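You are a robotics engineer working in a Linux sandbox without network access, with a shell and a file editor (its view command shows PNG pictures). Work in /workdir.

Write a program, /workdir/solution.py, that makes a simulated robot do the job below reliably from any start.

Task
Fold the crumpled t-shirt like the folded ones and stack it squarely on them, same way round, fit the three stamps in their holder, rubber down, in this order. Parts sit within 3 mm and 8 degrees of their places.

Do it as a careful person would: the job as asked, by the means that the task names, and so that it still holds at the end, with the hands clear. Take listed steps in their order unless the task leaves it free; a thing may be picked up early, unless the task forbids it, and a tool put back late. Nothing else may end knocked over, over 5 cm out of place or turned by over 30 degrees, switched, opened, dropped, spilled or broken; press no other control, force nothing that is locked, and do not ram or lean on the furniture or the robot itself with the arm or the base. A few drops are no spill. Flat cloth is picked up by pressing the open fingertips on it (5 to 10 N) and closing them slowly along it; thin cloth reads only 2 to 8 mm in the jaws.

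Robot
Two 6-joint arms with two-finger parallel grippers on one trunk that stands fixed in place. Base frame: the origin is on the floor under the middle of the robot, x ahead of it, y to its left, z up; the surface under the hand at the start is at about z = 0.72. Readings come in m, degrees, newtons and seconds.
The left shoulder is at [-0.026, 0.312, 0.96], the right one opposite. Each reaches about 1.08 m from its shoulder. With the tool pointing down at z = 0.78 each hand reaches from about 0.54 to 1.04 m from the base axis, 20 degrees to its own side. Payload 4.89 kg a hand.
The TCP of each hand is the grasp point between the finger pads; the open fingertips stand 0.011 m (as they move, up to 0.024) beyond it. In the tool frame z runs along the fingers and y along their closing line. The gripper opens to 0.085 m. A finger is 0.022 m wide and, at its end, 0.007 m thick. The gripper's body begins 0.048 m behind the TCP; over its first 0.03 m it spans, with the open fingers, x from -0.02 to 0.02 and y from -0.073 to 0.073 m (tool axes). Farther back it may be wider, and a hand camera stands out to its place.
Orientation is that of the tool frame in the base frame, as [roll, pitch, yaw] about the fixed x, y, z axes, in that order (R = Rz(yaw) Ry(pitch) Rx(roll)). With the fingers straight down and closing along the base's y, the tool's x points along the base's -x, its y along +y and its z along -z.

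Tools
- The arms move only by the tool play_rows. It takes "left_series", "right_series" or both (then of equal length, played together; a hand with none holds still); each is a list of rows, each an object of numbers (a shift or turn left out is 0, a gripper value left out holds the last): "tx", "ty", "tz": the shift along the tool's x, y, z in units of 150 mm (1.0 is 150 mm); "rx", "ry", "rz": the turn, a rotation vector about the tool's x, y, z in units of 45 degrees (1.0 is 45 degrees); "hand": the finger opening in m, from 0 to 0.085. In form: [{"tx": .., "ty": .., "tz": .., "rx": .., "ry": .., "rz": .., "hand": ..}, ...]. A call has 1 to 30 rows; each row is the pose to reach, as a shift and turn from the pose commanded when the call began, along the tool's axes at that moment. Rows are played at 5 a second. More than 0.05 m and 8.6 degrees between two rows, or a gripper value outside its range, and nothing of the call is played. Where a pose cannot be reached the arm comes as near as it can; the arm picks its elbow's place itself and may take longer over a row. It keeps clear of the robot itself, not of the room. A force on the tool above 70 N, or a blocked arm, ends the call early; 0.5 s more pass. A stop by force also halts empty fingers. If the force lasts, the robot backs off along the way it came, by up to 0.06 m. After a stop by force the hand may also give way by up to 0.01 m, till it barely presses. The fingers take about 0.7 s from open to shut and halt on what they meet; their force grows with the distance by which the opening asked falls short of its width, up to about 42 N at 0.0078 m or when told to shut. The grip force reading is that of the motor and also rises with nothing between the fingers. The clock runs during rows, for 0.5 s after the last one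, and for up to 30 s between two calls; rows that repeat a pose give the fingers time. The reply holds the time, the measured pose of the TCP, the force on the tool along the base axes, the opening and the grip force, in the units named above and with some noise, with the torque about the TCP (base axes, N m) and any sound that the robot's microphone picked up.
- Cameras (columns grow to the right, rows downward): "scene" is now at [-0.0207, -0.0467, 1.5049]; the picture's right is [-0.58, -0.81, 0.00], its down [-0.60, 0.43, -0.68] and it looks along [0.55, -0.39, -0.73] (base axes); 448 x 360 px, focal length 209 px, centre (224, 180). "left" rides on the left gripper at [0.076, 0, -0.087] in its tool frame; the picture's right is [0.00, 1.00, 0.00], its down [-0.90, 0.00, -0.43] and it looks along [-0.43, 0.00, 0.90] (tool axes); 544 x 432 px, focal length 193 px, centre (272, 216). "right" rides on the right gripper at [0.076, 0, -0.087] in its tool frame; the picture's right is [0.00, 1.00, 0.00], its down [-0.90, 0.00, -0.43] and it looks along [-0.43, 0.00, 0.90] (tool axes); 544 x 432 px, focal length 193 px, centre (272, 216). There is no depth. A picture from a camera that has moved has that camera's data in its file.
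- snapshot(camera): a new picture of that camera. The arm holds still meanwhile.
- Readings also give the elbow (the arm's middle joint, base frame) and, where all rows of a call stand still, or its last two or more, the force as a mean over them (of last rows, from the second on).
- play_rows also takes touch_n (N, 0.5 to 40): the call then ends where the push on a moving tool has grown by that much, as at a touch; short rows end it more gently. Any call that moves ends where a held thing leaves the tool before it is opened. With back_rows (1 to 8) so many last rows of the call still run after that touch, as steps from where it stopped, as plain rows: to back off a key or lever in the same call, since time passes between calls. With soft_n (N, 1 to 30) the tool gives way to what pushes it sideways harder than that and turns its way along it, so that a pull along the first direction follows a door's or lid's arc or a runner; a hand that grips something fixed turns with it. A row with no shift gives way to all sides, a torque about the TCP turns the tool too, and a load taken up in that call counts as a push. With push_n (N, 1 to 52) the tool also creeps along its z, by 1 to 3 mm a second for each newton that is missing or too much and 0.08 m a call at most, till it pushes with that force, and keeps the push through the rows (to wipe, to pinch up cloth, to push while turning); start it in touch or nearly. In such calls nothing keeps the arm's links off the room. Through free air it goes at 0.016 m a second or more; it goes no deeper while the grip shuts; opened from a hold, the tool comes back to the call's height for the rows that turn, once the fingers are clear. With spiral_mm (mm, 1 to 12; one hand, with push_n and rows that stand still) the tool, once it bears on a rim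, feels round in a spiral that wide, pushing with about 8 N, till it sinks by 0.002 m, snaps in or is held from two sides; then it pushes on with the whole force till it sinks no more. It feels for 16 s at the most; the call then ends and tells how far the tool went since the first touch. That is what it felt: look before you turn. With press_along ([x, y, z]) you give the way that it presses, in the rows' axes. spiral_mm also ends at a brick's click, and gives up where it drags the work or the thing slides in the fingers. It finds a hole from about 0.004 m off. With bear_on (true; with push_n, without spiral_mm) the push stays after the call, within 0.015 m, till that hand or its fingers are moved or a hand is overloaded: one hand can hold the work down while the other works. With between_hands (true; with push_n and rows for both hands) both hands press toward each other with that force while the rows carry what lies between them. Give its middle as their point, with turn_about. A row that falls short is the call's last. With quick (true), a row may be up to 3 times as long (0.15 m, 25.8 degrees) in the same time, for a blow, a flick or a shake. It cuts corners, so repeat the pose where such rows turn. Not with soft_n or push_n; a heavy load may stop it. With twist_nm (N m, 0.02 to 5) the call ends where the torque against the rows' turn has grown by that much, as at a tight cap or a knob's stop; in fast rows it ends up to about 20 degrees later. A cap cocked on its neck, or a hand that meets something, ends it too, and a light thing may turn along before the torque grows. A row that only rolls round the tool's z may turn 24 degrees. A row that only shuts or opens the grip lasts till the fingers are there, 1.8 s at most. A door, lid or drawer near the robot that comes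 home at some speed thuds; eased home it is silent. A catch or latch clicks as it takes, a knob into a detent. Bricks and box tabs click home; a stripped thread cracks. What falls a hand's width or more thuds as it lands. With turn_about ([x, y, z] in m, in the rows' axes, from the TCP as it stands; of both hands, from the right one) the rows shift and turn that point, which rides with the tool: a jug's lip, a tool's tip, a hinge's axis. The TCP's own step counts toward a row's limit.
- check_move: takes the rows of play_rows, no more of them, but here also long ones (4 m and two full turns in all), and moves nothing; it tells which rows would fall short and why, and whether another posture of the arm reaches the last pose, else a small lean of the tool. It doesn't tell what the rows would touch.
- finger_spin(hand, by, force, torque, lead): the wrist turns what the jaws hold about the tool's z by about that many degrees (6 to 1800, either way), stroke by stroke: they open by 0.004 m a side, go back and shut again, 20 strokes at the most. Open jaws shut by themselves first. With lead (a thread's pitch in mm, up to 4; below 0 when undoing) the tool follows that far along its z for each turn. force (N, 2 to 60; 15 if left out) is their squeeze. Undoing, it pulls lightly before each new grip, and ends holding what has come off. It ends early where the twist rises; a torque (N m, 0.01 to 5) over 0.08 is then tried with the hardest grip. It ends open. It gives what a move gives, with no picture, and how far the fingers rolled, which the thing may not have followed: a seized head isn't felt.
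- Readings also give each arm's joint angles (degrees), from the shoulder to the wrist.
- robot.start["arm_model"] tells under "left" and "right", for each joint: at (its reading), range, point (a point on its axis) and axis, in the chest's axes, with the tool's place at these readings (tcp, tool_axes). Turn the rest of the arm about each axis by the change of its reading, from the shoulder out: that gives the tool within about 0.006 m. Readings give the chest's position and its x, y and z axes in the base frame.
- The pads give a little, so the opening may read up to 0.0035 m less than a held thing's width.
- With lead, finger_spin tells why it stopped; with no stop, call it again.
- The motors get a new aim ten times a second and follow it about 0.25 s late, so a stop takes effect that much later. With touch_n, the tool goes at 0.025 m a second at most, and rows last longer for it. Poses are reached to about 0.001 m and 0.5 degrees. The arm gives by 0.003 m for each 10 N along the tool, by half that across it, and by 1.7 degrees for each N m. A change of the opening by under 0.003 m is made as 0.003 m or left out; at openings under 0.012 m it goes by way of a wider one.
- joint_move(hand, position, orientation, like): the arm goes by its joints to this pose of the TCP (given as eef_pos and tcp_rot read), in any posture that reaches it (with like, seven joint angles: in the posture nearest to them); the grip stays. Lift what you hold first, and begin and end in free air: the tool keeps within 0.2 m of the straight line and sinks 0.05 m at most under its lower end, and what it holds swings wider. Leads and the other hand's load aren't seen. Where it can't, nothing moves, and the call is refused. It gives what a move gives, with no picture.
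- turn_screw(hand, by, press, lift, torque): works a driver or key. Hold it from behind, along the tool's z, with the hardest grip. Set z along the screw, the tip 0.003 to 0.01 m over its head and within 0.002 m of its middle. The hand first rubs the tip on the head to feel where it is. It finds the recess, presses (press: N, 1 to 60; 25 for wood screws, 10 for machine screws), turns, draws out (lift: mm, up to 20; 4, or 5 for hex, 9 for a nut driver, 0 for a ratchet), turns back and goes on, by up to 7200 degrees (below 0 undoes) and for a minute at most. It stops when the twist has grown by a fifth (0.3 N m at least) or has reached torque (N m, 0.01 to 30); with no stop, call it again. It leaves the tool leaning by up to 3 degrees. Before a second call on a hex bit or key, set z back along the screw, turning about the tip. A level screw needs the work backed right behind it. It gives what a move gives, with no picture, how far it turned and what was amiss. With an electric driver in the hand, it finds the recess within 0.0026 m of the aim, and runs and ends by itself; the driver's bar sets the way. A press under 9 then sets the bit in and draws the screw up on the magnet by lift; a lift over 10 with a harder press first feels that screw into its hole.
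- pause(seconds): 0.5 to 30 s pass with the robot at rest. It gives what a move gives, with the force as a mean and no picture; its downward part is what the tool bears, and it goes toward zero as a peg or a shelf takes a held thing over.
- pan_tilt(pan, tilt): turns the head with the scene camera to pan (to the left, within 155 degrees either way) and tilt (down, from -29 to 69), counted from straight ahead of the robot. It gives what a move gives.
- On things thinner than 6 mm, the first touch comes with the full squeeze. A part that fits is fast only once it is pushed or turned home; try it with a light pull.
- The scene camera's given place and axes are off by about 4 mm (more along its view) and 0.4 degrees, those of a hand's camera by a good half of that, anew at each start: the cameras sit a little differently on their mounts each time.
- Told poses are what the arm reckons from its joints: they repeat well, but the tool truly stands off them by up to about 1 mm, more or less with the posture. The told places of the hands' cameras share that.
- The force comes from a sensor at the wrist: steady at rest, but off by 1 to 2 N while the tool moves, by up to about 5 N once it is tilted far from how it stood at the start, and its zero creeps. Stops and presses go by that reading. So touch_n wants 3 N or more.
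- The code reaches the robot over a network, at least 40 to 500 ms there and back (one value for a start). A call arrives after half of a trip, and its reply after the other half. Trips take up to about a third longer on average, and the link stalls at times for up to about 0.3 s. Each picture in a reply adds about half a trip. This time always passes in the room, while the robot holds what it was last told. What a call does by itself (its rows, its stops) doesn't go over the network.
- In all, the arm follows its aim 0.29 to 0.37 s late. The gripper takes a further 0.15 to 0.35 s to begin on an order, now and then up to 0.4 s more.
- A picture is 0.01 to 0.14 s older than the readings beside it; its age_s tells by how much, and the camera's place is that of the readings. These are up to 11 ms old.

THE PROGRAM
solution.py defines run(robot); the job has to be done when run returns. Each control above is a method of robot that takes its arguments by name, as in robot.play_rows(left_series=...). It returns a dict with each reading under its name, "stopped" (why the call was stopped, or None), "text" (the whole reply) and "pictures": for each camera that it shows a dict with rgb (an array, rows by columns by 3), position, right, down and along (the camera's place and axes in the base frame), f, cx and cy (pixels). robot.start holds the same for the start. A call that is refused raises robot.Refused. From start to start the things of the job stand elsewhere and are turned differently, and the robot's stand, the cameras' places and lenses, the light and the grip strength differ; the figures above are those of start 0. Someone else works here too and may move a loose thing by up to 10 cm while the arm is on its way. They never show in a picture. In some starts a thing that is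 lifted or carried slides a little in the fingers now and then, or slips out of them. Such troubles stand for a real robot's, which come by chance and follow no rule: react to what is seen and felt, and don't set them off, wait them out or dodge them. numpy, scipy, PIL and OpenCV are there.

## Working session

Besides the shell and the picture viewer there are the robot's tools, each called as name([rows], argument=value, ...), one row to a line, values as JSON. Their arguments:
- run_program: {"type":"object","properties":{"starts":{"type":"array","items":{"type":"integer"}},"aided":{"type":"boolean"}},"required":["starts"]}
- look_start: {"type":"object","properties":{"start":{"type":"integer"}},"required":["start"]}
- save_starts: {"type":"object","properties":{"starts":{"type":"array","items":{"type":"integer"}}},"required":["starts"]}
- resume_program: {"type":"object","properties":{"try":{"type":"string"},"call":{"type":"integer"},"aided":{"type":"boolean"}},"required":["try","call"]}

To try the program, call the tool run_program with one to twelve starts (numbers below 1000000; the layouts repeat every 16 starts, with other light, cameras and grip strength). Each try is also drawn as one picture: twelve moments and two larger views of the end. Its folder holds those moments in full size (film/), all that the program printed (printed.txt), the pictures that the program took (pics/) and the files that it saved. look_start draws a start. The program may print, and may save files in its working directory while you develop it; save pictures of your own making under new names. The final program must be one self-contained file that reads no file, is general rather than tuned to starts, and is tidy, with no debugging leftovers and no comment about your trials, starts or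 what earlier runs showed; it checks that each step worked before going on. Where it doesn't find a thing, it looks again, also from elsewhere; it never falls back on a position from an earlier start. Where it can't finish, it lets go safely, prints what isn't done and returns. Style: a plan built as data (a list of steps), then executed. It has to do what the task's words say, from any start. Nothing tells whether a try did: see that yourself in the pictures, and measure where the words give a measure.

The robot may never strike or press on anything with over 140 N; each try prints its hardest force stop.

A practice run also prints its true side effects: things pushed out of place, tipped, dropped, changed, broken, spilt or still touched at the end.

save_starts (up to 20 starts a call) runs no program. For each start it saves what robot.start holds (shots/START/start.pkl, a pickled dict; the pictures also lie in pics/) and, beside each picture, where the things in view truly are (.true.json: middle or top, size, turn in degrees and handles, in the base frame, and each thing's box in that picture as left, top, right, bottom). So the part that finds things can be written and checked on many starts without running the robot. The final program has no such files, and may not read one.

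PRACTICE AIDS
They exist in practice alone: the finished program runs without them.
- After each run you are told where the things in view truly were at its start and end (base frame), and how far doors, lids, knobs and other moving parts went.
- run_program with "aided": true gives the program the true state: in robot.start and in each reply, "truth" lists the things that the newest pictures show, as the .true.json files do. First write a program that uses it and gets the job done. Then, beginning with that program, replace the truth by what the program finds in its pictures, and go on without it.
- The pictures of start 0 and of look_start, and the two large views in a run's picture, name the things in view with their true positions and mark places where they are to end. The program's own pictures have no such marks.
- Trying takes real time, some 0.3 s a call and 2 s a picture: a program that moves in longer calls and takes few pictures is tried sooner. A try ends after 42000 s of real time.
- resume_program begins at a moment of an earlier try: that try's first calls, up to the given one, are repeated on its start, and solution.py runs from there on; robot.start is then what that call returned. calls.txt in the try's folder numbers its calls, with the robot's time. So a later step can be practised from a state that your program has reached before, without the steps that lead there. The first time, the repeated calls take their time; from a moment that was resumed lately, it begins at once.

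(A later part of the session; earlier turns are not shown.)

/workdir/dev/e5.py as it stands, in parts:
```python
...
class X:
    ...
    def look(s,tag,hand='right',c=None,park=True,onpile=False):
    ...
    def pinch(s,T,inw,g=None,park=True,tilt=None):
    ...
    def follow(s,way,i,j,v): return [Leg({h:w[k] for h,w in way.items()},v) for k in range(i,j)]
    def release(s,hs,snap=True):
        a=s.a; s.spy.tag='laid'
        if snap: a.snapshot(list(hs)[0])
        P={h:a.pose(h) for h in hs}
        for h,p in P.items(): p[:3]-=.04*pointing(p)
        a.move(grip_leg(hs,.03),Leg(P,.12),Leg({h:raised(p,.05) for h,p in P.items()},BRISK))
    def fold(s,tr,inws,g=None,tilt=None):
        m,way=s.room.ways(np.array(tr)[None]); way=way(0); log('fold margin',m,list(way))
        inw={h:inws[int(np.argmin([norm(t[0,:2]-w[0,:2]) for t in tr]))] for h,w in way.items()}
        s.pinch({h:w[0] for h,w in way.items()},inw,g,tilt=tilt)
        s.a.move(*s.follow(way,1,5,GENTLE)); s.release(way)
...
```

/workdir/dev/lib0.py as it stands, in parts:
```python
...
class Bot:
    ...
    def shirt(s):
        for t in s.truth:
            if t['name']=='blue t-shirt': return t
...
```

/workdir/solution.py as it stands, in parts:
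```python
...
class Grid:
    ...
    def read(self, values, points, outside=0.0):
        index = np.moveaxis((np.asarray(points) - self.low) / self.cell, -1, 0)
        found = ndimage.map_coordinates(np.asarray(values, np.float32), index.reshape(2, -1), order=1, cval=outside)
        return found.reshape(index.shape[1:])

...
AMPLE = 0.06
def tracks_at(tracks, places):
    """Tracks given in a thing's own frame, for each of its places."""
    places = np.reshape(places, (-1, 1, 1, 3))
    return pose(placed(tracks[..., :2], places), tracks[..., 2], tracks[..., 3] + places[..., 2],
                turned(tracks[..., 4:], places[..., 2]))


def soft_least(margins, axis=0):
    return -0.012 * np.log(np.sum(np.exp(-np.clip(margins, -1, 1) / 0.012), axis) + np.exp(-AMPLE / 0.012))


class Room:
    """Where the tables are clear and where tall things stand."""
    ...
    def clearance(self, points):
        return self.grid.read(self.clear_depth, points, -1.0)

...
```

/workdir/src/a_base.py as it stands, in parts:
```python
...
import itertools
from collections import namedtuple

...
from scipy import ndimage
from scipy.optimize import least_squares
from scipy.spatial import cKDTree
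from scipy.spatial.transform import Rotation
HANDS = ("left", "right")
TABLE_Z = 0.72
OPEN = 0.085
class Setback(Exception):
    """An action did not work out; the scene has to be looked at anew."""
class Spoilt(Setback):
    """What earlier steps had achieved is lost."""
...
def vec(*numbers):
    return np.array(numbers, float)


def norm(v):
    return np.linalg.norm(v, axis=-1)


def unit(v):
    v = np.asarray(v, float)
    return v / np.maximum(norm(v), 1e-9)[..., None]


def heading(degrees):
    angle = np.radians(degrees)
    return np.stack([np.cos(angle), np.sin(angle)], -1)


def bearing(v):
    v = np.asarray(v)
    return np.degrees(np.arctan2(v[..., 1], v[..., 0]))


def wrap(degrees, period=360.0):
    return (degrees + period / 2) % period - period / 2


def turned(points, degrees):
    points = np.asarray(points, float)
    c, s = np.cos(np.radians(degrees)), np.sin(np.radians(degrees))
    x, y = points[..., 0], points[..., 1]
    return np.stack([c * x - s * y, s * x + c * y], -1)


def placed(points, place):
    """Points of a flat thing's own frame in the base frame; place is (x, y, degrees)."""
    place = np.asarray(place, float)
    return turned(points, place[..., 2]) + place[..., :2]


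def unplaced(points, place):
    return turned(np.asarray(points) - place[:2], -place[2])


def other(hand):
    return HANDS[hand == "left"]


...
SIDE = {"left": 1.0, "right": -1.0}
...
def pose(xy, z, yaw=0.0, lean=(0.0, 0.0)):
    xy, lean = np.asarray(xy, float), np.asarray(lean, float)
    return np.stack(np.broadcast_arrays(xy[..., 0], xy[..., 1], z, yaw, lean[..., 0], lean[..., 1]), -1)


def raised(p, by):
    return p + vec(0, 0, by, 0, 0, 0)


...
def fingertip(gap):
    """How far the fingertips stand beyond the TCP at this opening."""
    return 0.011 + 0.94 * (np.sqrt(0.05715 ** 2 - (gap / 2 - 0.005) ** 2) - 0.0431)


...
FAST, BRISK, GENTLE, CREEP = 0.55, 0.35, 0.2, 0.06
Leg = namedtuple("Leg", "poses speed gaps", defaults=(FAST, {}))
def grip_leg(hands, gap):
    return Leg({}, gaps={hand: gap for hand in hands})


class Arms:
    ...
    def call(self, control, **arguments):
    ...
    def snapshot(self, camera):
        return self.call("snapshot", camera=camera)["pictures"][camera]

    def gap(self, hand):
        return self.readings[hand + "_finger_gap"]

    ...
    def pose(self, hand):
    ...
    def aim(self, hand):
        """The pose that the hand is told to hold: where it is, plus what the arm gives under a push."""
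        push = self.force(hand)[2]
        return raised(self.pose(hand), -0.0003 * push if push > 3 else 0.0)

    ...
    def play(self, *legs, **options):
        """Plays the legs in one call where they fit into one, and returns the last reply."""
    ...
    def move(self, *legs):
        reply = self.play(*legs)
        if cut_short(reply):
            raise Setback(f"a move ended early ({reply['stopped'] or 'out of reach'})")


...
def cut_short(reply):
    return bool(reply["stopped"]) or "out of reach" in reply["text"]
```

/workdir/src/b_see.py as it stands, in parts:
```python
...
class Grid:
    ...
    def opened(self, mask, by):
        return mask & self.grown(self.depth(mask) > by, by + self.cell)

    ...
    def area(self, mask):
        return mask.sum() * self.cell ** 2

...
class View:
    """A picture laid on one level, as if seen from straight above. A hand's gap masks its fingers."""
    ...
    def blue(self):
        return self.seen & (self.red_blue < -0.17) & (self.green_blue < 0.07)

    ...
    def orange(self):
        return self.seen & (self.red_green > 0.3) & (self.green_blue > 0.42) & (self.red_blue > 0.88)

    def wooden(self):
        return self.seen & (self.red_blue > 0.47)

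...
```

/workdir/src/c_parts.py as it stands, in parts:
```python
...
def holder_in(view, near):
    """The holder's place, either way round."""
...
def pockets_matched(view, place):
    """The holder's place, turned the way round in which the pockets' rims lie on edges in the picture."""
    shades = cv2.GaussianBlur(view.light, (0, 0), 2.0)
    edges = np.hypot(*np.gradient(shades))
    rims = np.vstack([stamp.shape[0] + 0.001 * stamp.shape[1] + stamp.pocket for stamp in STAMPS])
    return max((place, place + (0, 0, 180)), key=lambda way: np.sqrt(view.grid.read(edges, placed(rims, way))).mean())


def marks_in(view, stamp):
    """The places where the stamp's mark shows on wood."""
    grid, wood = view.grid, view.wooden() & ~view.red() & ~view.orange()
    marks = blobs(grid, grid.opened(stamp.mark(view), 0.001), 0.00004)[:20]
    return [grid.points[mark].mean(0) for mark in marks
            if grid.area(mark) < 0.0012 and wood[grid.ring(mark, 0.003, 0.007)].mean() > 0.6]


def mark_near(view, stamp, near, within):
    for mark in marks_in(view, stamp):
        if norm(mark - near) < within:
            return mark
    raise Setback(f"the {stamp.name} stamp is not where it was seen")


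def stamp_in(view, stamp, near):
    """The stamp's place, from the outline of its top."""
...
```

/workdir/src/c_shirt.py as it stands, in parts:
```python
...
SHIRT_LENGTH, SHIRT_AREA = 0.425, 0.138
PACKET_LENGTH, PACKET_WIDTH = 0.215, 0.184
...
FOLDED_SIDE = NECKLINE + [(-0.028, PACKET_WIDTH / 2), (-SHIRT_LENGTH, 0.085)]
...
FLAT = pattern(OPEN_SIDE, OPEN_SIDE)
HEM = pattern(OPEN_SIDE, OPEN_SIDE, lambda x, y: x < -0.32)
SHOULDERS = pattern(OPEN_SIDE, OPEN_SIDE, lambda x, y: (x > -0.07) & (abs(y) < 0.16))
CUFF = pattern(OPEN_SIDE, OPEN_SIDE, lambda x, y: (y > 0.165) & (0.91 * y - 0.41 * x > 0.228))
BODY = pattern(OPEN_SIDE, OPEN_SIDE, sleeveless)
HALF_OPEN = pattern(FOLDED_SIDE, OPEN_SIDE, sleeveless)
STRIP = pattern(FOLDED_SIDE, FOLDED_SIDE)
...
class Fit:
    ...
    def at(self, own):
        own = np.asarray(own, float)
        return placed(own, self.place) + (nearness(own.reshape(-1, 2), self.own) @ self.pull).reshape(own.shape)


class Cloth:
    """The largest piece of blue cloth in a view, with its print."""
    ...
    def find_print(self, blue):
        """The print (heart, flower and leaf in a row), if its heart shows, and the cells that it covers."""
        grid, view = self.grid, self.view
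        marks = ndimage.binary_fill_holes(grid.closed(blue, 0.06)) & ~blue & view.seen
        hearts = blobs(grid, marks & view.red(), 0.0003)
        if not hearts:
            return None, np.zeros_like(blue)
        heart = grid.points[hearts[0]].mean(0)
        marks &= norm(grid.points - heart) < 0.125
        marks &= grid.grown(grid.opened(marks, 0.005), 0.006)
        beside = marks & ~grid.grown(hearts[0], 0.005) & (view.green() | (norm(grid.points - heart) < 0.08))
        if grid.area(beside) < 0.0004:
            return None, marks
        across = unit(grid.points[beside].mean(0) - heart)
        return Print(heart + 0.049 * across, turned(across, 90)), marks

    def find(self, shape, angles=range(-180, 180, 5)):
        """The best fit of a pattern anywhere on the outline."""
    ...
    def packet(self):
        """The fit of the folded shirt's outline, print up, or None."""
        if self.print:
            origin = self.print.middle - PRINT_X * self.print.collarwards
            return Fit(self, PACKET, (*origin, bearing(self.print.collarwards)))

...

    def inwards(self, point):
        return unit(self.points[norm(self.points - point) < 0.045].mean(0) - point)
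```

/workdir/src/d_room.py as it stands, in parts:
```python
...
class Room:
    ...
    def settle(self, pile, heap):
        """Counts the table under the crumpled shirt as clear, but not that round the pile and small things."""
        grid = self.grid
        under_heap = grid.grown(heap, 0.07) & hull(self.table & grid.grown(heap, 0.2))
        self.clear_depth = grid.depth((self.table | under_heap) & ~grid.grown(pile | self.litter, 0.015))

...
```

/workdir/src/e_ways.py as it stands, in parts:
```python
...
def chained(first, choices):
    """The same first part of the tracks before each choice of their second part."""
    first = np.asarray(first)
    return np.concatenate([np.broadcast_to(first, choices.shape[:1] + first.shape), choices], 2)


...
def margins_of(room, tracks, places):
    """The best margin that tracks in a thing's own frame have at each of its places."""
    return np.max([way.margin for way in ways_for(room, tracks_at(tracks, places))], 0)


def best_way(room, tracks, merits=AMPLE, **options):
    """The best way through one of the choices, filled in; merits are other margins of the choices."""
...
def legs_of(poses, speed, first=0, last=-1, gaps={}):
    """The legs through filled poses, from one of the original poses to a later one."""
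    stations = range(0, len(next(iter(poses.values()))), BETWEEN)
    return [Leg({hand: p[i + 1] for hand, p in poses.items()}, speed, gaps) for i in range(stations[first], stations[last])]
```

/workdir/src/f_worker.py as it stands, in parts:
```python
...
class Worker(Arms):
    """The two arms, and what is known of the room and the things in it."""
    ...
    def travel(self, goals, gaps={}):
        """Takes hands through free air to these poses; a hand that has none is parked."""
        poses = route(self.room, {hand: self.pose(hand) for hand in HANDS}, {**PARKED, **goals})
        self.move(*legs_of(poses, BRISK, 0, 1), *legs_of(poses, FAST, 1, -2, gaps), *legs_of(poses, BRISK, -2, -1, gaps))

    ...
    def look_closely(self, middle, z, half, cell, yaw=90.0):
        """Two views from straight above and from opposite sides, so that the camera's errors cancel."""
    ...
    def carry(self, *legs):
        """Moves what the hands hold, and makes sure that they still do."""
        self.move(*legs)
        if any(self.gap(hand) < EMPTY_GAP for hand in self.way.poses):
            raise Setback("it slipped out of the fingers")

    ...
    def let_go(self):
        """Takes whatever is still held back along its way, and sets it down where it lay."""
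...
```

```bash
cd /workdir; python - <<'E'
s=open('src/c_shirt.py').read()
s=s.replace("grid.opened(marks, 0.005), 0.006)","grid.opened(marks, 0.004), 0.006)").replace("grid.area(beside) < 0.0004","grid.area(beside) < 0.0002")
s=s.replace('''    def inwards(self, point):''','''    def nearest(self, point):
        return self.outline[norm(self.outline - point).argmin()]

    def inwards(self, point):''')
open('src/c_shirt.py','w').write(s)
E
cat > src/g_find.py <<'E'


# ---------------------------------------------------------------- steps: looking round

def survey(work):
    """Maps the tables from several places, and tells the pile from the crumpled shirt."""
    for x, y, z in itertools.islice(work.vantages, 4):
        work.travel({hand: pose((x, y * SIDE[hand]), z) for hand in HANDS}, dict.fromkeys(HANDS, OPEN))
        work.overviews += [View(work.snapshot(hand), ROOM_GRID, TABLE_Z, OPEN) for hand in HANDS]
        if len(work.overviews) == 2:
            work.call("pan_tilt", pan=0, tilt=55)
            work.overviews.append(View(work.snapshot("scene"), ROOM_GRID, TABLE_Z))
    work.room = room = Room(work.overviews)
    if len(room.shirts) < 2:
        raise Setback("the pile and the crumpled shirt are not both in view")
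    for pile in room.shirts[:4]:
        with contextlib.suppress(Setback):
            work.pile = find_pile(work, room.middle(pile))
            heap = next(piece for piece in room.shirts if piece is not pile)
            work.shirt_near = room.middle(heap)
            room.settle(pile, heap)
            work.flat_places = places_to_fold(room)
            return
    raise Setback("none of the shirts in view is folded")


def find_pile(work, near):
    """The place of the pile's top shirt."""
    for height in (0.33, 0.42):
        cloth = Cloth(work.look(near, height, PILE_Z - 0.004, 0.26, 0.0015))
        fit, near = cloth.packet(), cloth.middle
        if cloth.whole:
            break
    if not fit or fit.share < 0.85 or not 0.031 < cloth.area < 0.045:
        raise Setback("the pile is not in view")
    return fit.place


def by_pile(work, points, margin):
    return (abs(unplaced(points, work.pile) + (PACKET_LENGTH / 2, 0)) < margin + vec(PACKET_LENGTH, PACKET_WIDTH) / 2).all(-1)


def find_shirt(work):
    """The shirt as it lies on the table now, or None if it shows nowhere beside the pile."""
    if work.cloth:
        return work.cloth
    elsewhere = [vec(0.55, y) for y in (0.0, 0.5, -0.5, 0.95, -0.95)]
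    for near in [work.shirt_near] + sorted(elsewhere, key=lambda spot: norm(spot - work.shirt_near)):
        with contextlib.suppress(Setback):
            for height, turn in ((0.53, 0), (0.53, 0), (0.6, 70)):
                view = work.look(near, height, TABLE_Z + 0.008, turn=turn)
                points = view.grid.points
                work.cloth = Cloth(view, by_pile(work, points, 0.035) | (work.room.clearance(points) < -0.12))
                work.shirt_near = near = work.cloth.middle
                if work.cloth.whole and norm(near - points.mean((0, 1))) < 0.15:
                    break
        if work.cloth:
            return work.cloth


def find_holder(work):
    """Measures the holder's place and tells which way round it stands."""
    room = work.room
    round_pile = placed((-PACKET_LENGTH / 2, 0) + 0.25 * heading(np.arange(0, 360, 90)), work.pile)
    for near in [room.middle(piece) for piece in room.holders[:3]] + list(round_pile):
        with contextlib.suppress(Setback):
            rough = holder_in(work.look(near, 0.28, RIM_Z, 0.25), near)
            views = work.look_closely(rough[:2], RIM_Z, 0.14, 0.0007, rough[2])
            work.holder = agreed_place([pockets_matched(view, holder_in(view, rough[:2])) for view in views], 360)
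            return
    raise Setback("the holder is not in view")


def agreed_place(places, symmetry):
    first, second = places
    turn = wrap(second[2] - first[2], symmetry)
    if norm(second[:2] - first[:2]) > 0.014 or abs(turn) > 10:
        raise Setback("two views disagree")
    return vec(*(first[:2] + second[:2]) / 2, first[2] + turn / 2)


def find_stamp(work, stamp):
    """The stamp's place, and the close views of it."""
    offsets = [vec(-0.05, 0)] + [radius * heading(angle) for radius in (0.17, 0.33) for angle in range(210, -150, -60)]
    for spot in placed(offsets, (*work.holder[:2], work.pile[2])):
        with contextlib.suppress(Setback):
            overview = work.look(spot, 0.25, TABLE_Z + STAMP_HEIGHT, 0.33, 0.0012)
            for mark in sorted(marks_in(overview, stamp), key=lambda mark: norm(mark - work.holder[:2]))[:2]:
                with contextlib.suppress(Setback):
                    views = list(work.look_closely(mark, TABLE_Z + STAMP_HEIGHT, 0.085, 0.0005))
                    return agreed_place([stamp_in(view, stamp, mark) for view in views], stamp.symmetry), views
    raise Setback(f"the {stamp.name} stamp is not in view")
E
cat > src/h_spread.py <<'E'


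# ---------------------------------------------------------------- steps: spreading the shirt out

PINCH_DEPTH = 0.03
ENOUGH = -0.004


def pinch_pose(edge, inwards, depth=PINCH_DEPTH, z=TABLE_Z):
    """Where the fingertips meet when they take an edge; they lean a little towards the cloth."""
    return pose(edge + depth * inwards, z + 0.002, bearing(inwards) - 90, 3 * inwards)


def lay_track(end, yaw, along, length, lean=30, rest=0.014, drag=0.04, z=TABLE_Z):
    """Lays hanging cloth of this length down by drawing it along; its leading face comes to lie below."""
    behind, leans = vec(length + drag, length + drag - 0.02, 0.07, 0), vec(0, 0, 0.7, 1) * lean
    return pose(end - behind[:, None] * along, z + vec(length + 0.04, length - 0.01, 0.05, rest), yaw,
                -leans[:, None] * along)


def lay_down(work, poses, first):
    """Follows a way that ends with a lay track, and lets go."""
    work.carry(*legs_of(poses, BRISK, first, -4))
    work.move(*legs_of(poses, 0.3, -4, -2), *legs_of(poses, GENTLE, -2))
    work.release()


def draw_out(work, starts, merits, span=0.04):
    """Lifts the shirt by one of these pinches and draws it out over clear table."""
    length = 0.49
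    footprint = np.array([(0.04, 0.0)] + [(-x * length, y * (0.06 + 0.06 * x)) for x in (0.3, 0.65, 1) for y in (-1, 0, 1)])
    places, clear = work.room.places(footprint, 1200)
    next_hold = [[pinch_pose(vec(0, 0), vec(-1, 0))], [pinch_pose(vec(-length, 0), vec(1, 0))]]
    fitness = soft_least(clear + 0.02, margins_of(work.room, next_hold, places) - 0.01)
    good = np.argsort(-fitness)[:150]
    lays = tracks_at([lay_track(vec(0, 0), 90, vec(1, 0), length, lean=20, drag=0.0)], places[good])
    lays[..., 0, 2] += 0.05
    for start, merit in zip(starts, merits):
        lift = pose(start[:2], lays[0, 0, 0, 2], start[3])
        way = best_way(work.room, chained([[start, lift]], lays), fitness[good])
        if min(way.margin, merit) > ENOUGH:
            work.pinch(way, span)
            work.shirt_near = way_middle(way.poses, -3)
            lay_down(work, way.poses, 0)
            return True


def way_middle(poses, first):
    """The middle of the ground that a way covers from one of its original poses on."""
    ends = np.array([p[::BETWEEN][[first, -1], :2] for p in poses.values()])
    return ends.mean((0, 1))


def by_tip(work, cloth):
    """Draws the shirt out by a cuff, or else by whatever stands out."""
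    cuff, tips = cloth.find(CUFF), cloth.tips()[:6]
    if cuff.share > 0.92:
        tips = np.vstack([cloth.nearest(cuff.at((-0.108, 0.236))), tips])
    starts = [pinch_pose(tip, unit(cloth.inwards(tip) + unit(cloth.middle - tip)), 0.035) for tip in tips]
    return draw_out(work, starts, work.room.clearance(tips) + 0.03)


def by_ends(work, cloth):
    """Pulls a drawn-out shirt taut between its ends, and lays it down broadside."""
    ends, length = cloth.ends(), 0.31
    if norm(ends[0] - ends[1]) < 0.38:
        return False
    line = unit(ends[1] - ends[0]) * vec(1, -1)[:, None]
    starts = np.array([pinch_pose(end, unit(cloth.inwards(end) + towards)) for end, towards in zip(ends, line)])
    lifts = pose(starts[:, :2] + 0.015 * line, TABLE_Z + length + 0.08, bearing(line) - 90)
    half = norm(lifts[0, :2] - lifts[1, :2]) / 2
    footprint = np.array([(0.03, y * (half + 0.05)) for y in np.linspace(-1, 1, 5)] + [(-0.17, -0.21), (-0.17, 0.21)]
                         + [(-0.34, y) for y in (-0.14, 0, 0.14)])
    places, clear = work.room.places(footprint, 1500)
    next_hold = [[pinch_pose(vec(-0.33, y), vec(1, 0))] for y in (0.125, -0.125)]
    fitness = soft_least(clear + 0.01, margins_of(work.room, next_hold, places) - 0.01)
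    good = np.argsort(-fitness)[:300]
    lays = tracks_at([lay_track(vec(0, side * half), -90 - 90 * side, vec(1, 0), length, 0, 0.012, 0.01)
                      for side in (1, -1)], places[good])
    first = np.stack([starts, lifts], 1)
    way = best_way(work.room, np.vstack([chained(first, lays), chained(first[::-1], lays)]), np.tile(fitness[good], 2))
    if way.margin < ENOUGH:
        return False
    work.pinch(way)
    work.shirt_near = way_middle(way.poses, -3)
    work.carry(*legs_of(way.poses, BRISK, 0, 1))
    gained = pull_taut(work) - 0.015
    outwards = {hand: unit(way.poses[hand][:, :2] - way.poses[other(hand)][:, :2]) for hand in HANDS}
    lay_down(work, {hand: p + pose(outwards[hand] * gained / 2, 0) for hand, p in way.poses.items()}, 1)
    return True


def pull_taut(work):
    """Draws the hands apart till the cloth between them pulls, and tells how far that was."""
    here = {hand: work.pose(hand) for hand in HANDS}
    apart = {hand: p + pose(0.09 * unit(p[:2] - here[other(hand)][:2]), 0) for hand, p in here.items()}
    work.play(Leg(apart, 0.05), touch_n=3)
    return sum(norm(work.pose(hand)[:2] - p[:2]) for hand, p in here.items())


def by_edge(work, cloth, shape, corner, inwards, length):
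    """Lifts the shirt by two corners of one end, and lays it down on its face where it can be folded."""
    fit = cloth.find(shape)
    if fit.share < 0.93 or cloth.area < 0.45 * SHIRT_AREA:
        return False
    face_up = bool(cloth.print) and cloth.print.collarwards @ heading(fit.place[2]) > 0
    along, firsts, lays = vec(-np.sign(inwards[0]), 0), [], []
    for mirror in ((1, 1), (1, -1)):
        own, own_inwards = corner * mirror, inwards * mirror
        towards = turned(own_inwards, fit.place[2])
        start = pinch_pose(cloth.edge(fit.at(own), towards, 0.015), towards)
        firsts.append([start, pose(start[:2] - 0.08 * turned(along, fit.place[2]), TABLE_Z + length + 0.06, start[3])])
        end = (own + PINCH_DEPTH * own_inwards) * (1, -1 if face_up else 1)
        lays.append(lay_track(end, bearing(own_inwards) - 90 + 180 * face_up, along, length))
    places, fitness = work.flat_places
    way = best_way(work.room, chained(firsts, tracks_at(lays, places)), fitness)
    if way.margin < ENOUGH:
        return False
    work.pinch(way)
    work.shirt_near = way_middle(way.poses, -3)
    lay_down(work, way.poses, 0)
    return True


def by_hem(work, cloth):
    return by_edge(work, cloth, HEM, vec(-SHIRT_LENGTH, 0.125), vec(1, 0), 0.41)


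def by_shoulders(work, cloth):
    return by_edge(work, cloth, SHOULDERS, vec(-0.041, 0.122), vec(-0.92, -0.39), 0.37)


def off_pile(work):
    """Draws a shirt that lies on the pile back onto the table."""
    start = pinch_pose(placed(vec(-0.06, 0), work.pile), -heading(work.pile[2]), 0.045, PILE_Z)
    if not draw_out(work, [start], [AMPLE], 0.06):
        raise Setback("the shirt is out of reach")


def lies_ready(work, cloth, fussy):
    """Whether the shirt lies flat on its face, and where the hands can fold it."""
    if cloth.print or cloth.area < 0.84 * SHIRT_AREA:
        return False
    fit = cloth.find(BODY)
    across = unplaced(cloth.outline, fit.place)[:, 1]
    sleeves_out = min(across.max(), -across.min()) > 0.185
    work.shirt_angle = fit.place[2]
    return fit.share > 0.9 and (not fussy or sleeves_out and folding_margins(work.room, fit.place)[0] > ENOUGH - 0.01)


def spread_shirt(work):
    """Picks the best hold that the shirt offers, again and again, till it lies flat on its face."""
    largest, tried = 0.0, []
    for count in range(12):
        cloth = find_shirt(work)
        if not cloth:
            off_pile(work)
            continue
        if lies_ready(work, cloth, fussy=count < 5):
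            return
        if cloth.area > 1.04 * largest:
            largest, tried = cloth.area, []
        holds = (hold for hold in (by_hem, by_shoulders, by_ends, by_tip) if hold not in tried)
        hold = next((hold for hold in holds if hold(work, cloth)), None)
        if not hold:
            raise Setback("the shirt offers no hold within reach")
        largest, tried = (0.0, []) if hold is by_tip else (largest, tried + [hold])
    raise Setback("the shirt will not lie flat")
E
cat > src/i_fold.py <<'E'


# ---------------------------------------------------------------- steps: folding and stacking

CROSS_FOLD_X = -0.222


def fold_track(start, end, rest):
    """From a pinch in an arc over to the end, the fingers leaning back onto the fold."""
    over, t = end - start[:2], np.linspace(0.25, 1, 4)
    turn = 2 * wrap(bearing(over) - bearing(start[4:]))
    heights = 0.004 + (rest - 0.004) * t + 0.4 * norm(over) * np.sin(np.pi * t)
    return np.vstack([start, pose(start[:2] + np.outer(1 - np.cos(np.pi * t), over / 2), TABLE_Z + heights,
                                  start[3] + turn * t, np.outer(-30 * t, unit(over)))])


def side_tracks(outline, side):
    """Tracks that fold in the sleeve and the hem's corner of an outline, where these stand out on this side."""
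    x, y = outline[:, 0], side * outline[:, 1]
    line = np.interp(x, *np.transpose(FOLDED_SIDE[:-3:-1]))
    tracks = []
    for zone in (x > -0.25, x < -0.38):
        beyond = np.where(zone, y - line, -1)
        if beyond.max() > 0.013:
            edge_x = x[beyond > beyond.max() - 0.02].mean()
            i = np.argmax(beyond - 10 * abs(x - edge_x) - (beyond < beyond.max() - 0.03))
            start = pinch_pose(outline[i], vec(0, -side), min(PINCH_DEPTH, 0.005 + beyond[i] / 2))
            end_y = min(2 * line[i] - side * start[1] + 0.004, side * start[1] - 0.03)
            tracks.append(fold_track(start, vec(min(x[i], -0.1), side * end_y), 0.018))
    return tracks


def collar_edges(outline, offsets):
    """The points of an outline's collar end that lie so far from its middle line."""
    return [outline[np.argmin(abs(outline[:, 1] - y) + (outline[:, 0] < -0.1))] for y in offsets]


def cross_tracks(outline, offsets):
    """Tracks that fold the collar end over the hem end."""
    tracks = []
    for edge, y in zip(collar_edges(outline, offsets), offsets):
        start = pinch_pose(edge, vec(-1, 0))
        tracks.append(fold_track(start, vec(2 * CROSS_FOLD_X - start[0] + 0.004, start[1]), 0.026))
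        tracks[-1][1:, 5] -= 6 * np.sign(y)
    return tracks


def folding_margins(room, places):
    folds = side_tracks(FLAT[0], 1), side_tracks(FLAT[0], -1), cross_tracks(STRIP[0], (0.068, -0.068))
    return np.min([margins_of(room, tracks, places) for tracks in folds], 0)


def places_to_fold(room):
    """The best places for the flat shirt, and their margins."""
    footprint = np.vstack([FLAT[0][::5], [(0.03, 0), (-0.46, 0.14), (-0.46, -0.14)]])
    places, clear = room.places(footprint, 1500)
    fitness = soft_least(clear + 0.01, folding_margins(room, places) - 0.005)
    good = np.argsort(-fitness)[:250]
    return places[good], fitness[good]


def shirt_as(work, *shapes):
    """The shirt's place, and its outline in its own frame; it has to have one of these shapes."""
    cloth = find_shirt(work)
    fits = [cloth.find(shape, work.shirt_angle + np.arange(-30, 31, 5)) for shape in shapes] if cloth else []
    fit = max(fits, key=lambda fit: fit.share, default=None)
    if not fit or fit.share < 0.6:
        raise Spoilt("the shirt has lost its shape")
    work.shirt_angle = fit.place[2]
    return fit.place, unplaced(cloth.outline, fit.place)


def fold_over(work, place, *choices):
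    """Folds along the first of these sets of tracks that the hands can follow."""
    for tracks in choices:
        way = best_way(work.room, tracks_at(tracks, place))
        if way.margin > ENOUGH:
            work.pinch(way)
            work.move(*legs_of(way.poses, GENTLE))
            work.release()
            return
    raise Spoilt("the shirt lies out of reach")


def fold_side(work, side, before, after):
    """Folds one side in, and again whatever of it still stands out."""
    for folds in range(4):
        place, outline = shirt_as(work, before, after)
        tracks = side_tracks(outline, side)
        if not tracks:
            return
        if folds < 3:
            fold_over(work, place, tracks, tracks[:1], tracks[1:] or tracks)
    raise Spoilt("a side of the shirt still stands out")


def fold_across(work):
    """Folds the collar end over the hem end, which brings the collar and the print on top."""
    if not is_packet(find_shirt(work)):
        place, outline = shirt_as(work, STRIP)
        fold_over(work, place, cross_tracks(outline, (0.068, -0.068)), cross_tracks(outline, (0.0,)))
        work.shirt_near = placed(vec(1.5 * CROSS_FOLD_X, 0), place)
        if not is_packet(find_shirt(work)):
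            raise Spoilt("the folded shirt is not neat")


def is_packet(cloth):
    fit = cloth and cloth.packet()
    return bool(fit) and fit.share > 0.6 and 0.03 < cloth.area < 0.047


def carry_to_pile(work, cloth, z):
    """Lifts the folded shirt by its collar end, with both hands if they reach, and lays it on the pile."""
    place, depth = cloth.packet().place, 0.045
    outline = unplaced(cloth.outline, place)
    for offsets in ((0.06, -0.06), (0.0,)):
        firsts, lays = [], []
        for edge, y in zip(collar_edges(outline, offsets), offsets):
            start = pinch_pose(edge, vec(-1, 0), depth, z)
            firsts.append([start, pose(start[:2] - (0.12, 0), PILE_Z + 0.26, start[3])])
            lays.append(lay_track(start[:2] + (0.015, 0), start[3], vec(1, 0), 0.18, 25, 0.016, 0.01, PILE_Z))
            lays[-1][:2, 4] -= 15
            lays[-1][:, 5] -= 6 * np.sign(y)
        way = best_way(work.room, np.concatenate([tracks_at(firsts, place), tracks_at(lays, work.pile)], 2))
        if way.margin > ENOUGH:
            work.cloth = cloth
            work.pinch(way, 0.06)
            work.carry(*legs_of(way.poses, GENTLE, 0, 1), *legs_of(way.poses, 0.3, 1, 2))
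            work.move(*legs_of(way.poses, 0.15, 2))
            work.release()
            return
    raise Spoilt("the folded shirt lies out of reach")


def stack_shirt(work):
    """Lays the folded shirt on the pile, and lays it anew if it is not square with it."""
    cloth, z = find_shirt(work), TABLE_Z
    if not is_packet(cloth):
        raise Spoilt("the shirt has come unfolded")
    middle = placed(vec(-PACKET_LENGTH / 2, 0), work.pile)
    work.pile = find_pile(work, middle)
    for _ in range(3):
        carry_to_pile(work, cloth, z)
        cloth, z = Cloth(work.look(middle, 0.33, PILE_Z + 0.015, 0.3, 0.0015)), PILE_Z
        if not is_packet(cloth):
            raise Spoilt("the shirt has come unfolded")
        place = cloth.packet().place
        corners = vec(0, -PACKET_LENGTH)[:, None] * (1, 0)
        if norm(placed(corners, place) - placed(corners, work.pile)).max() < 0.02:
            return
    raise Spoilt("the shirt does not lie squarely on the pile")
E
cat > src/j_stamps.py <<'E'


# ---------------------------------------------------------------- steps: fitting the stamps

TIP_HEIGHT = 0.016
FINGER_PLAY = 0.014


def room_for_grip(work, views, stamp, place, yaw, width):
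    """The margin of the open fingers to what stands round the stamp, and of the gripper's body to the pile."""
    grid = views[0].grid
    standing = sum(view.blue() | view.wooden() & ~view.orange() for view in views) == len(views)
    own = abs(unplaced(grid.points, place)) < np.ptp(stamp.shape[0], axis=0) / 2 + 0.004
    fingers = [(x, side * (width + FINGER_PLAY + y) / 2) for x in (-0.011, 0, 0.011) for y in (0, 0.022) for side in (1, -1)]
    free = -grid.read(grid.depth(grid.opened(standing & ~own.all(-1), 0.003)), placed(fingers, (*place[:2], yaw)), -1)
    body = placed([(x, y) for x in (-0.08, 0.02) for y in (-0.07, 0, 0.07)], (*place[:2], yaw))
    return 2 * min(free.min(), 0.02) - 0.01 * by_pile(work, body, 0.01).sum()


def way_to_pocket(work, stamp, place, views):
    """The best way from a grip on the stamp down into its pocket."""
    pocket = placed(stamp.pocket, work.holder)
    on_holder = (abs(unplaced(place[:2], work.holder)) < HOLDER_SIZE / 2).all()
    past_pile = by_pile(work, np.linspace(place[:2], pocket, 20), 0.035).any()
    tips = TIP_HEIGHT + vec(RIM_Z if on_holder else TABLE_Z, *[PILE_Z + (0.07 if past_pile else 0.003)] * 2,
                            RIM_Z + 0.005, POCKET_Z)
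    tracks, merits = [], []
    for angle, width in stamp.widths.items():
        merit = room_for_grip(work, views, stamp, place, place[2] + angle, width)
        for turn in np.arange(0, 360, stamp.symmetry):
            yaws = angle + vec(place[2], place[2], *[work.holder[2] + turn] * 3)
            tracks.append([pose([place[:2]] * 2 + [pocket] * 3, tips + fingertip(width) - fingertip(0), yaws)])
            merits.append(merit)
    way = best_way(work.room, tracks, vec(*merits), may_lean=False)
    if way.margin < ENOUGH - 0.02:
        raise Setback(f"the {stamp.name} stamp is out of reach")
    return way


def grip_stamp(work, stamp, place, way):
    (hand, poses), = way.poses.items()
    width = stamp.widths[min(stamp.widths, key=lambda angle: abs(wrap(poses[0, 3] - place[2] - angle, 180)))]
    work.travel({hand: raised(poses[0], 0.045)}, {hand: width + FINGER_PLAY})
    mark_near(work.view(hand, place[:2], TABLE_Z + STAMP_HEIGHT, 0.04, 0.001), stamp, place[:2], 0.009)
    work.move(Leg({hand: raised(poses[0], 0.022)}, 0.1))
    if cut_short(work.play(Leg({hand: poses[0]}, 0.03), touch_n=7)):
        raise Setback("a finger met something beside the stamp")
    work.way = way
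    work.move(grip_leg([hand], width - 0.01))
    if abs(work.gap(hand) + 0.001 - width) > 0.004:
        raise Setback(f"the fingers do not hold the {stamp.name} stamp squarely")


def lower_into_pocket(work, way):
    """Sets the stamp down in its pocket, and feels round for that if it comes to rest on the rim."""
    (hand, poses), = way.poses.items()
    work.carry(*legs_of(way.poses, 0.1, 0, 1), *legs_of(way.poses, GENTLE, 1, 2), *legs_of(way.poses, 0.1, 2, 3))
    work.play(Leg({hand: raised(poses[-1], -0.006)}, 0.015), touch_n=5)
    if work.pose(hand)[2] > poses[-1, 2] + 0.003:
        work.play(*[Leg({}, gaps={})] * 0, still_leg(hand), push_n=12, spiral_mm=5)
    if work.gap(hand) < EMPTY_GAP or work.pose(hand)[2] > poses[-1, 2] + 0.004:
        raise Setback("the stamp does not go into its pocket")
    work.release(FINGER_PLAY)


def pressed_home(work, stamp, hand):
    """Presses on the stamp in its pocket with shut fingers, and tells whether its top is as low as it should be."""
    seated = pose(placed(stamp.pocket, work.holder), POCKET_Z + STAMP_HEIGHT + fingertip(0), work.pose(hand)[3])
    work.move(Leg({hand: raised(seated, 0.04)}, GENTLE), grip_leg([hand], 0.0), Leg({hand: raised(seated, 0.012)}, 0.1))
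    work.play(Leg({hand: raised(seated, -0.008)}, 0.015), touch_n=8)
    height = work.pose(hand)[2] - seated[2]
    work.move(Leg({hand: raised(seated, 0.05)}, GENTLE))
    return abs(height) < 0.003


def fit_stamp(work, stamp):
    place, views = find_stamp(work, stamp)
    way = way_to_pocket(work, stamp, place, views)
    grip_stamp(work, stamp, place, way)
    lower_into_pocket(work, way)
    if not pressed_home(work, stamp, *way.poses):
        raise Setback(f"the {stamp.name} stamp does not sit in its pocket")
E
cat > src/k_plan.py <<'E'


# ---------------------------------------------------------------- the plan

Step = namedtuple("Step", "name action arguments needs attempts", defaults=((), None, 4))

PLAN = [
    Step("survey the tables", survey, attempts=3),
    Step("spread the shirt out on its face", spread_shirt, needs="survey the tables", attempts=8),
    Step("fold in one side", fold_side, (1, BODY, HALF_OPEN), "spread the shirt out on its face"),
    Step("fold in the other side", fold_side, (-1, HALF_OPEN, STRIP), "fold in one side"),
    Step("fold the collar end over", fold_across, needs="fold in the other side"),
    Step("stack the shirt on the pile", stack_shirt, needs="fold the collar end over"),
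    Step("measure the holder", find_holder, needs="survey the tables", attempts=2),
    *(Step(f"fit the {stamp.name} stamp", fit_stamp, (stamp,), "measure the holder", 6) for stamp in STAMPS),
    Step("take the hands clear", Worker.travel, ({},), attempts=2),
]
REDO_FROM = 1


def run(robot):
    work, done, failures, index = Worker(robot), {None}, Counter(), 0
    while index < len(PLAN):
        step = PLAN[index]
        if step.needs not in done or failures[step.name] >= step.attempts:
            index += 1
            continue
        try:
            step.action(work, *step.arguments)
            done.add(step.name)
            index += 1
        except Setback as setback:
            print(f"{step.name}: {setback}")
            failures[step.name] += 1
            work.let_go()
            if isinstance(setback, Spoilt) and failures[step.name] < step.attempts:
                done -= {later.name for later in PLAN[REDO_FROM:]}
                index = REDO_FROM
    missing = [step.name for step in PLAN if step.name not in done]
    print("Not done: " + "; ".join(missing) if missing else "All steps are done.")
E
python - <<'E'
s=open('/workdir/src/a_base.py').read()
s=s.replace("from collections import namedtuple","from collections import Counter, namedtuple").replace("from scipy.optimize import least_squares\n","")
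open('/workdir/src/a_base.py','w').write(s)
s=open('/workdir/src/j_stamps.py').read()
s=s.replace("work.play(*[Leg({}, gaps={})] * 0, still_leg(hand), push_n=12, spiral_mm=5)","work.play(Leg({hand: work.aim(hand)}), push_n=12, spiral_mm=5)")
open('/workdir/src/j_stamps.py','w').write(s)
E
cat > dev/build.sh <<'E'
#!/bin/sh
cd /workdir; cat src/*.py "$@" > solution.py; python -c "import ast;ast.parse(open('solution.py').read())"; wc -l solution.py
E
chmod +x dev/build.sh; dev/build.sh; python -m pyflakes solution.py 2>&1 | head
```

```text
1513 solution.py
python3.13: No module named pyflakes
```

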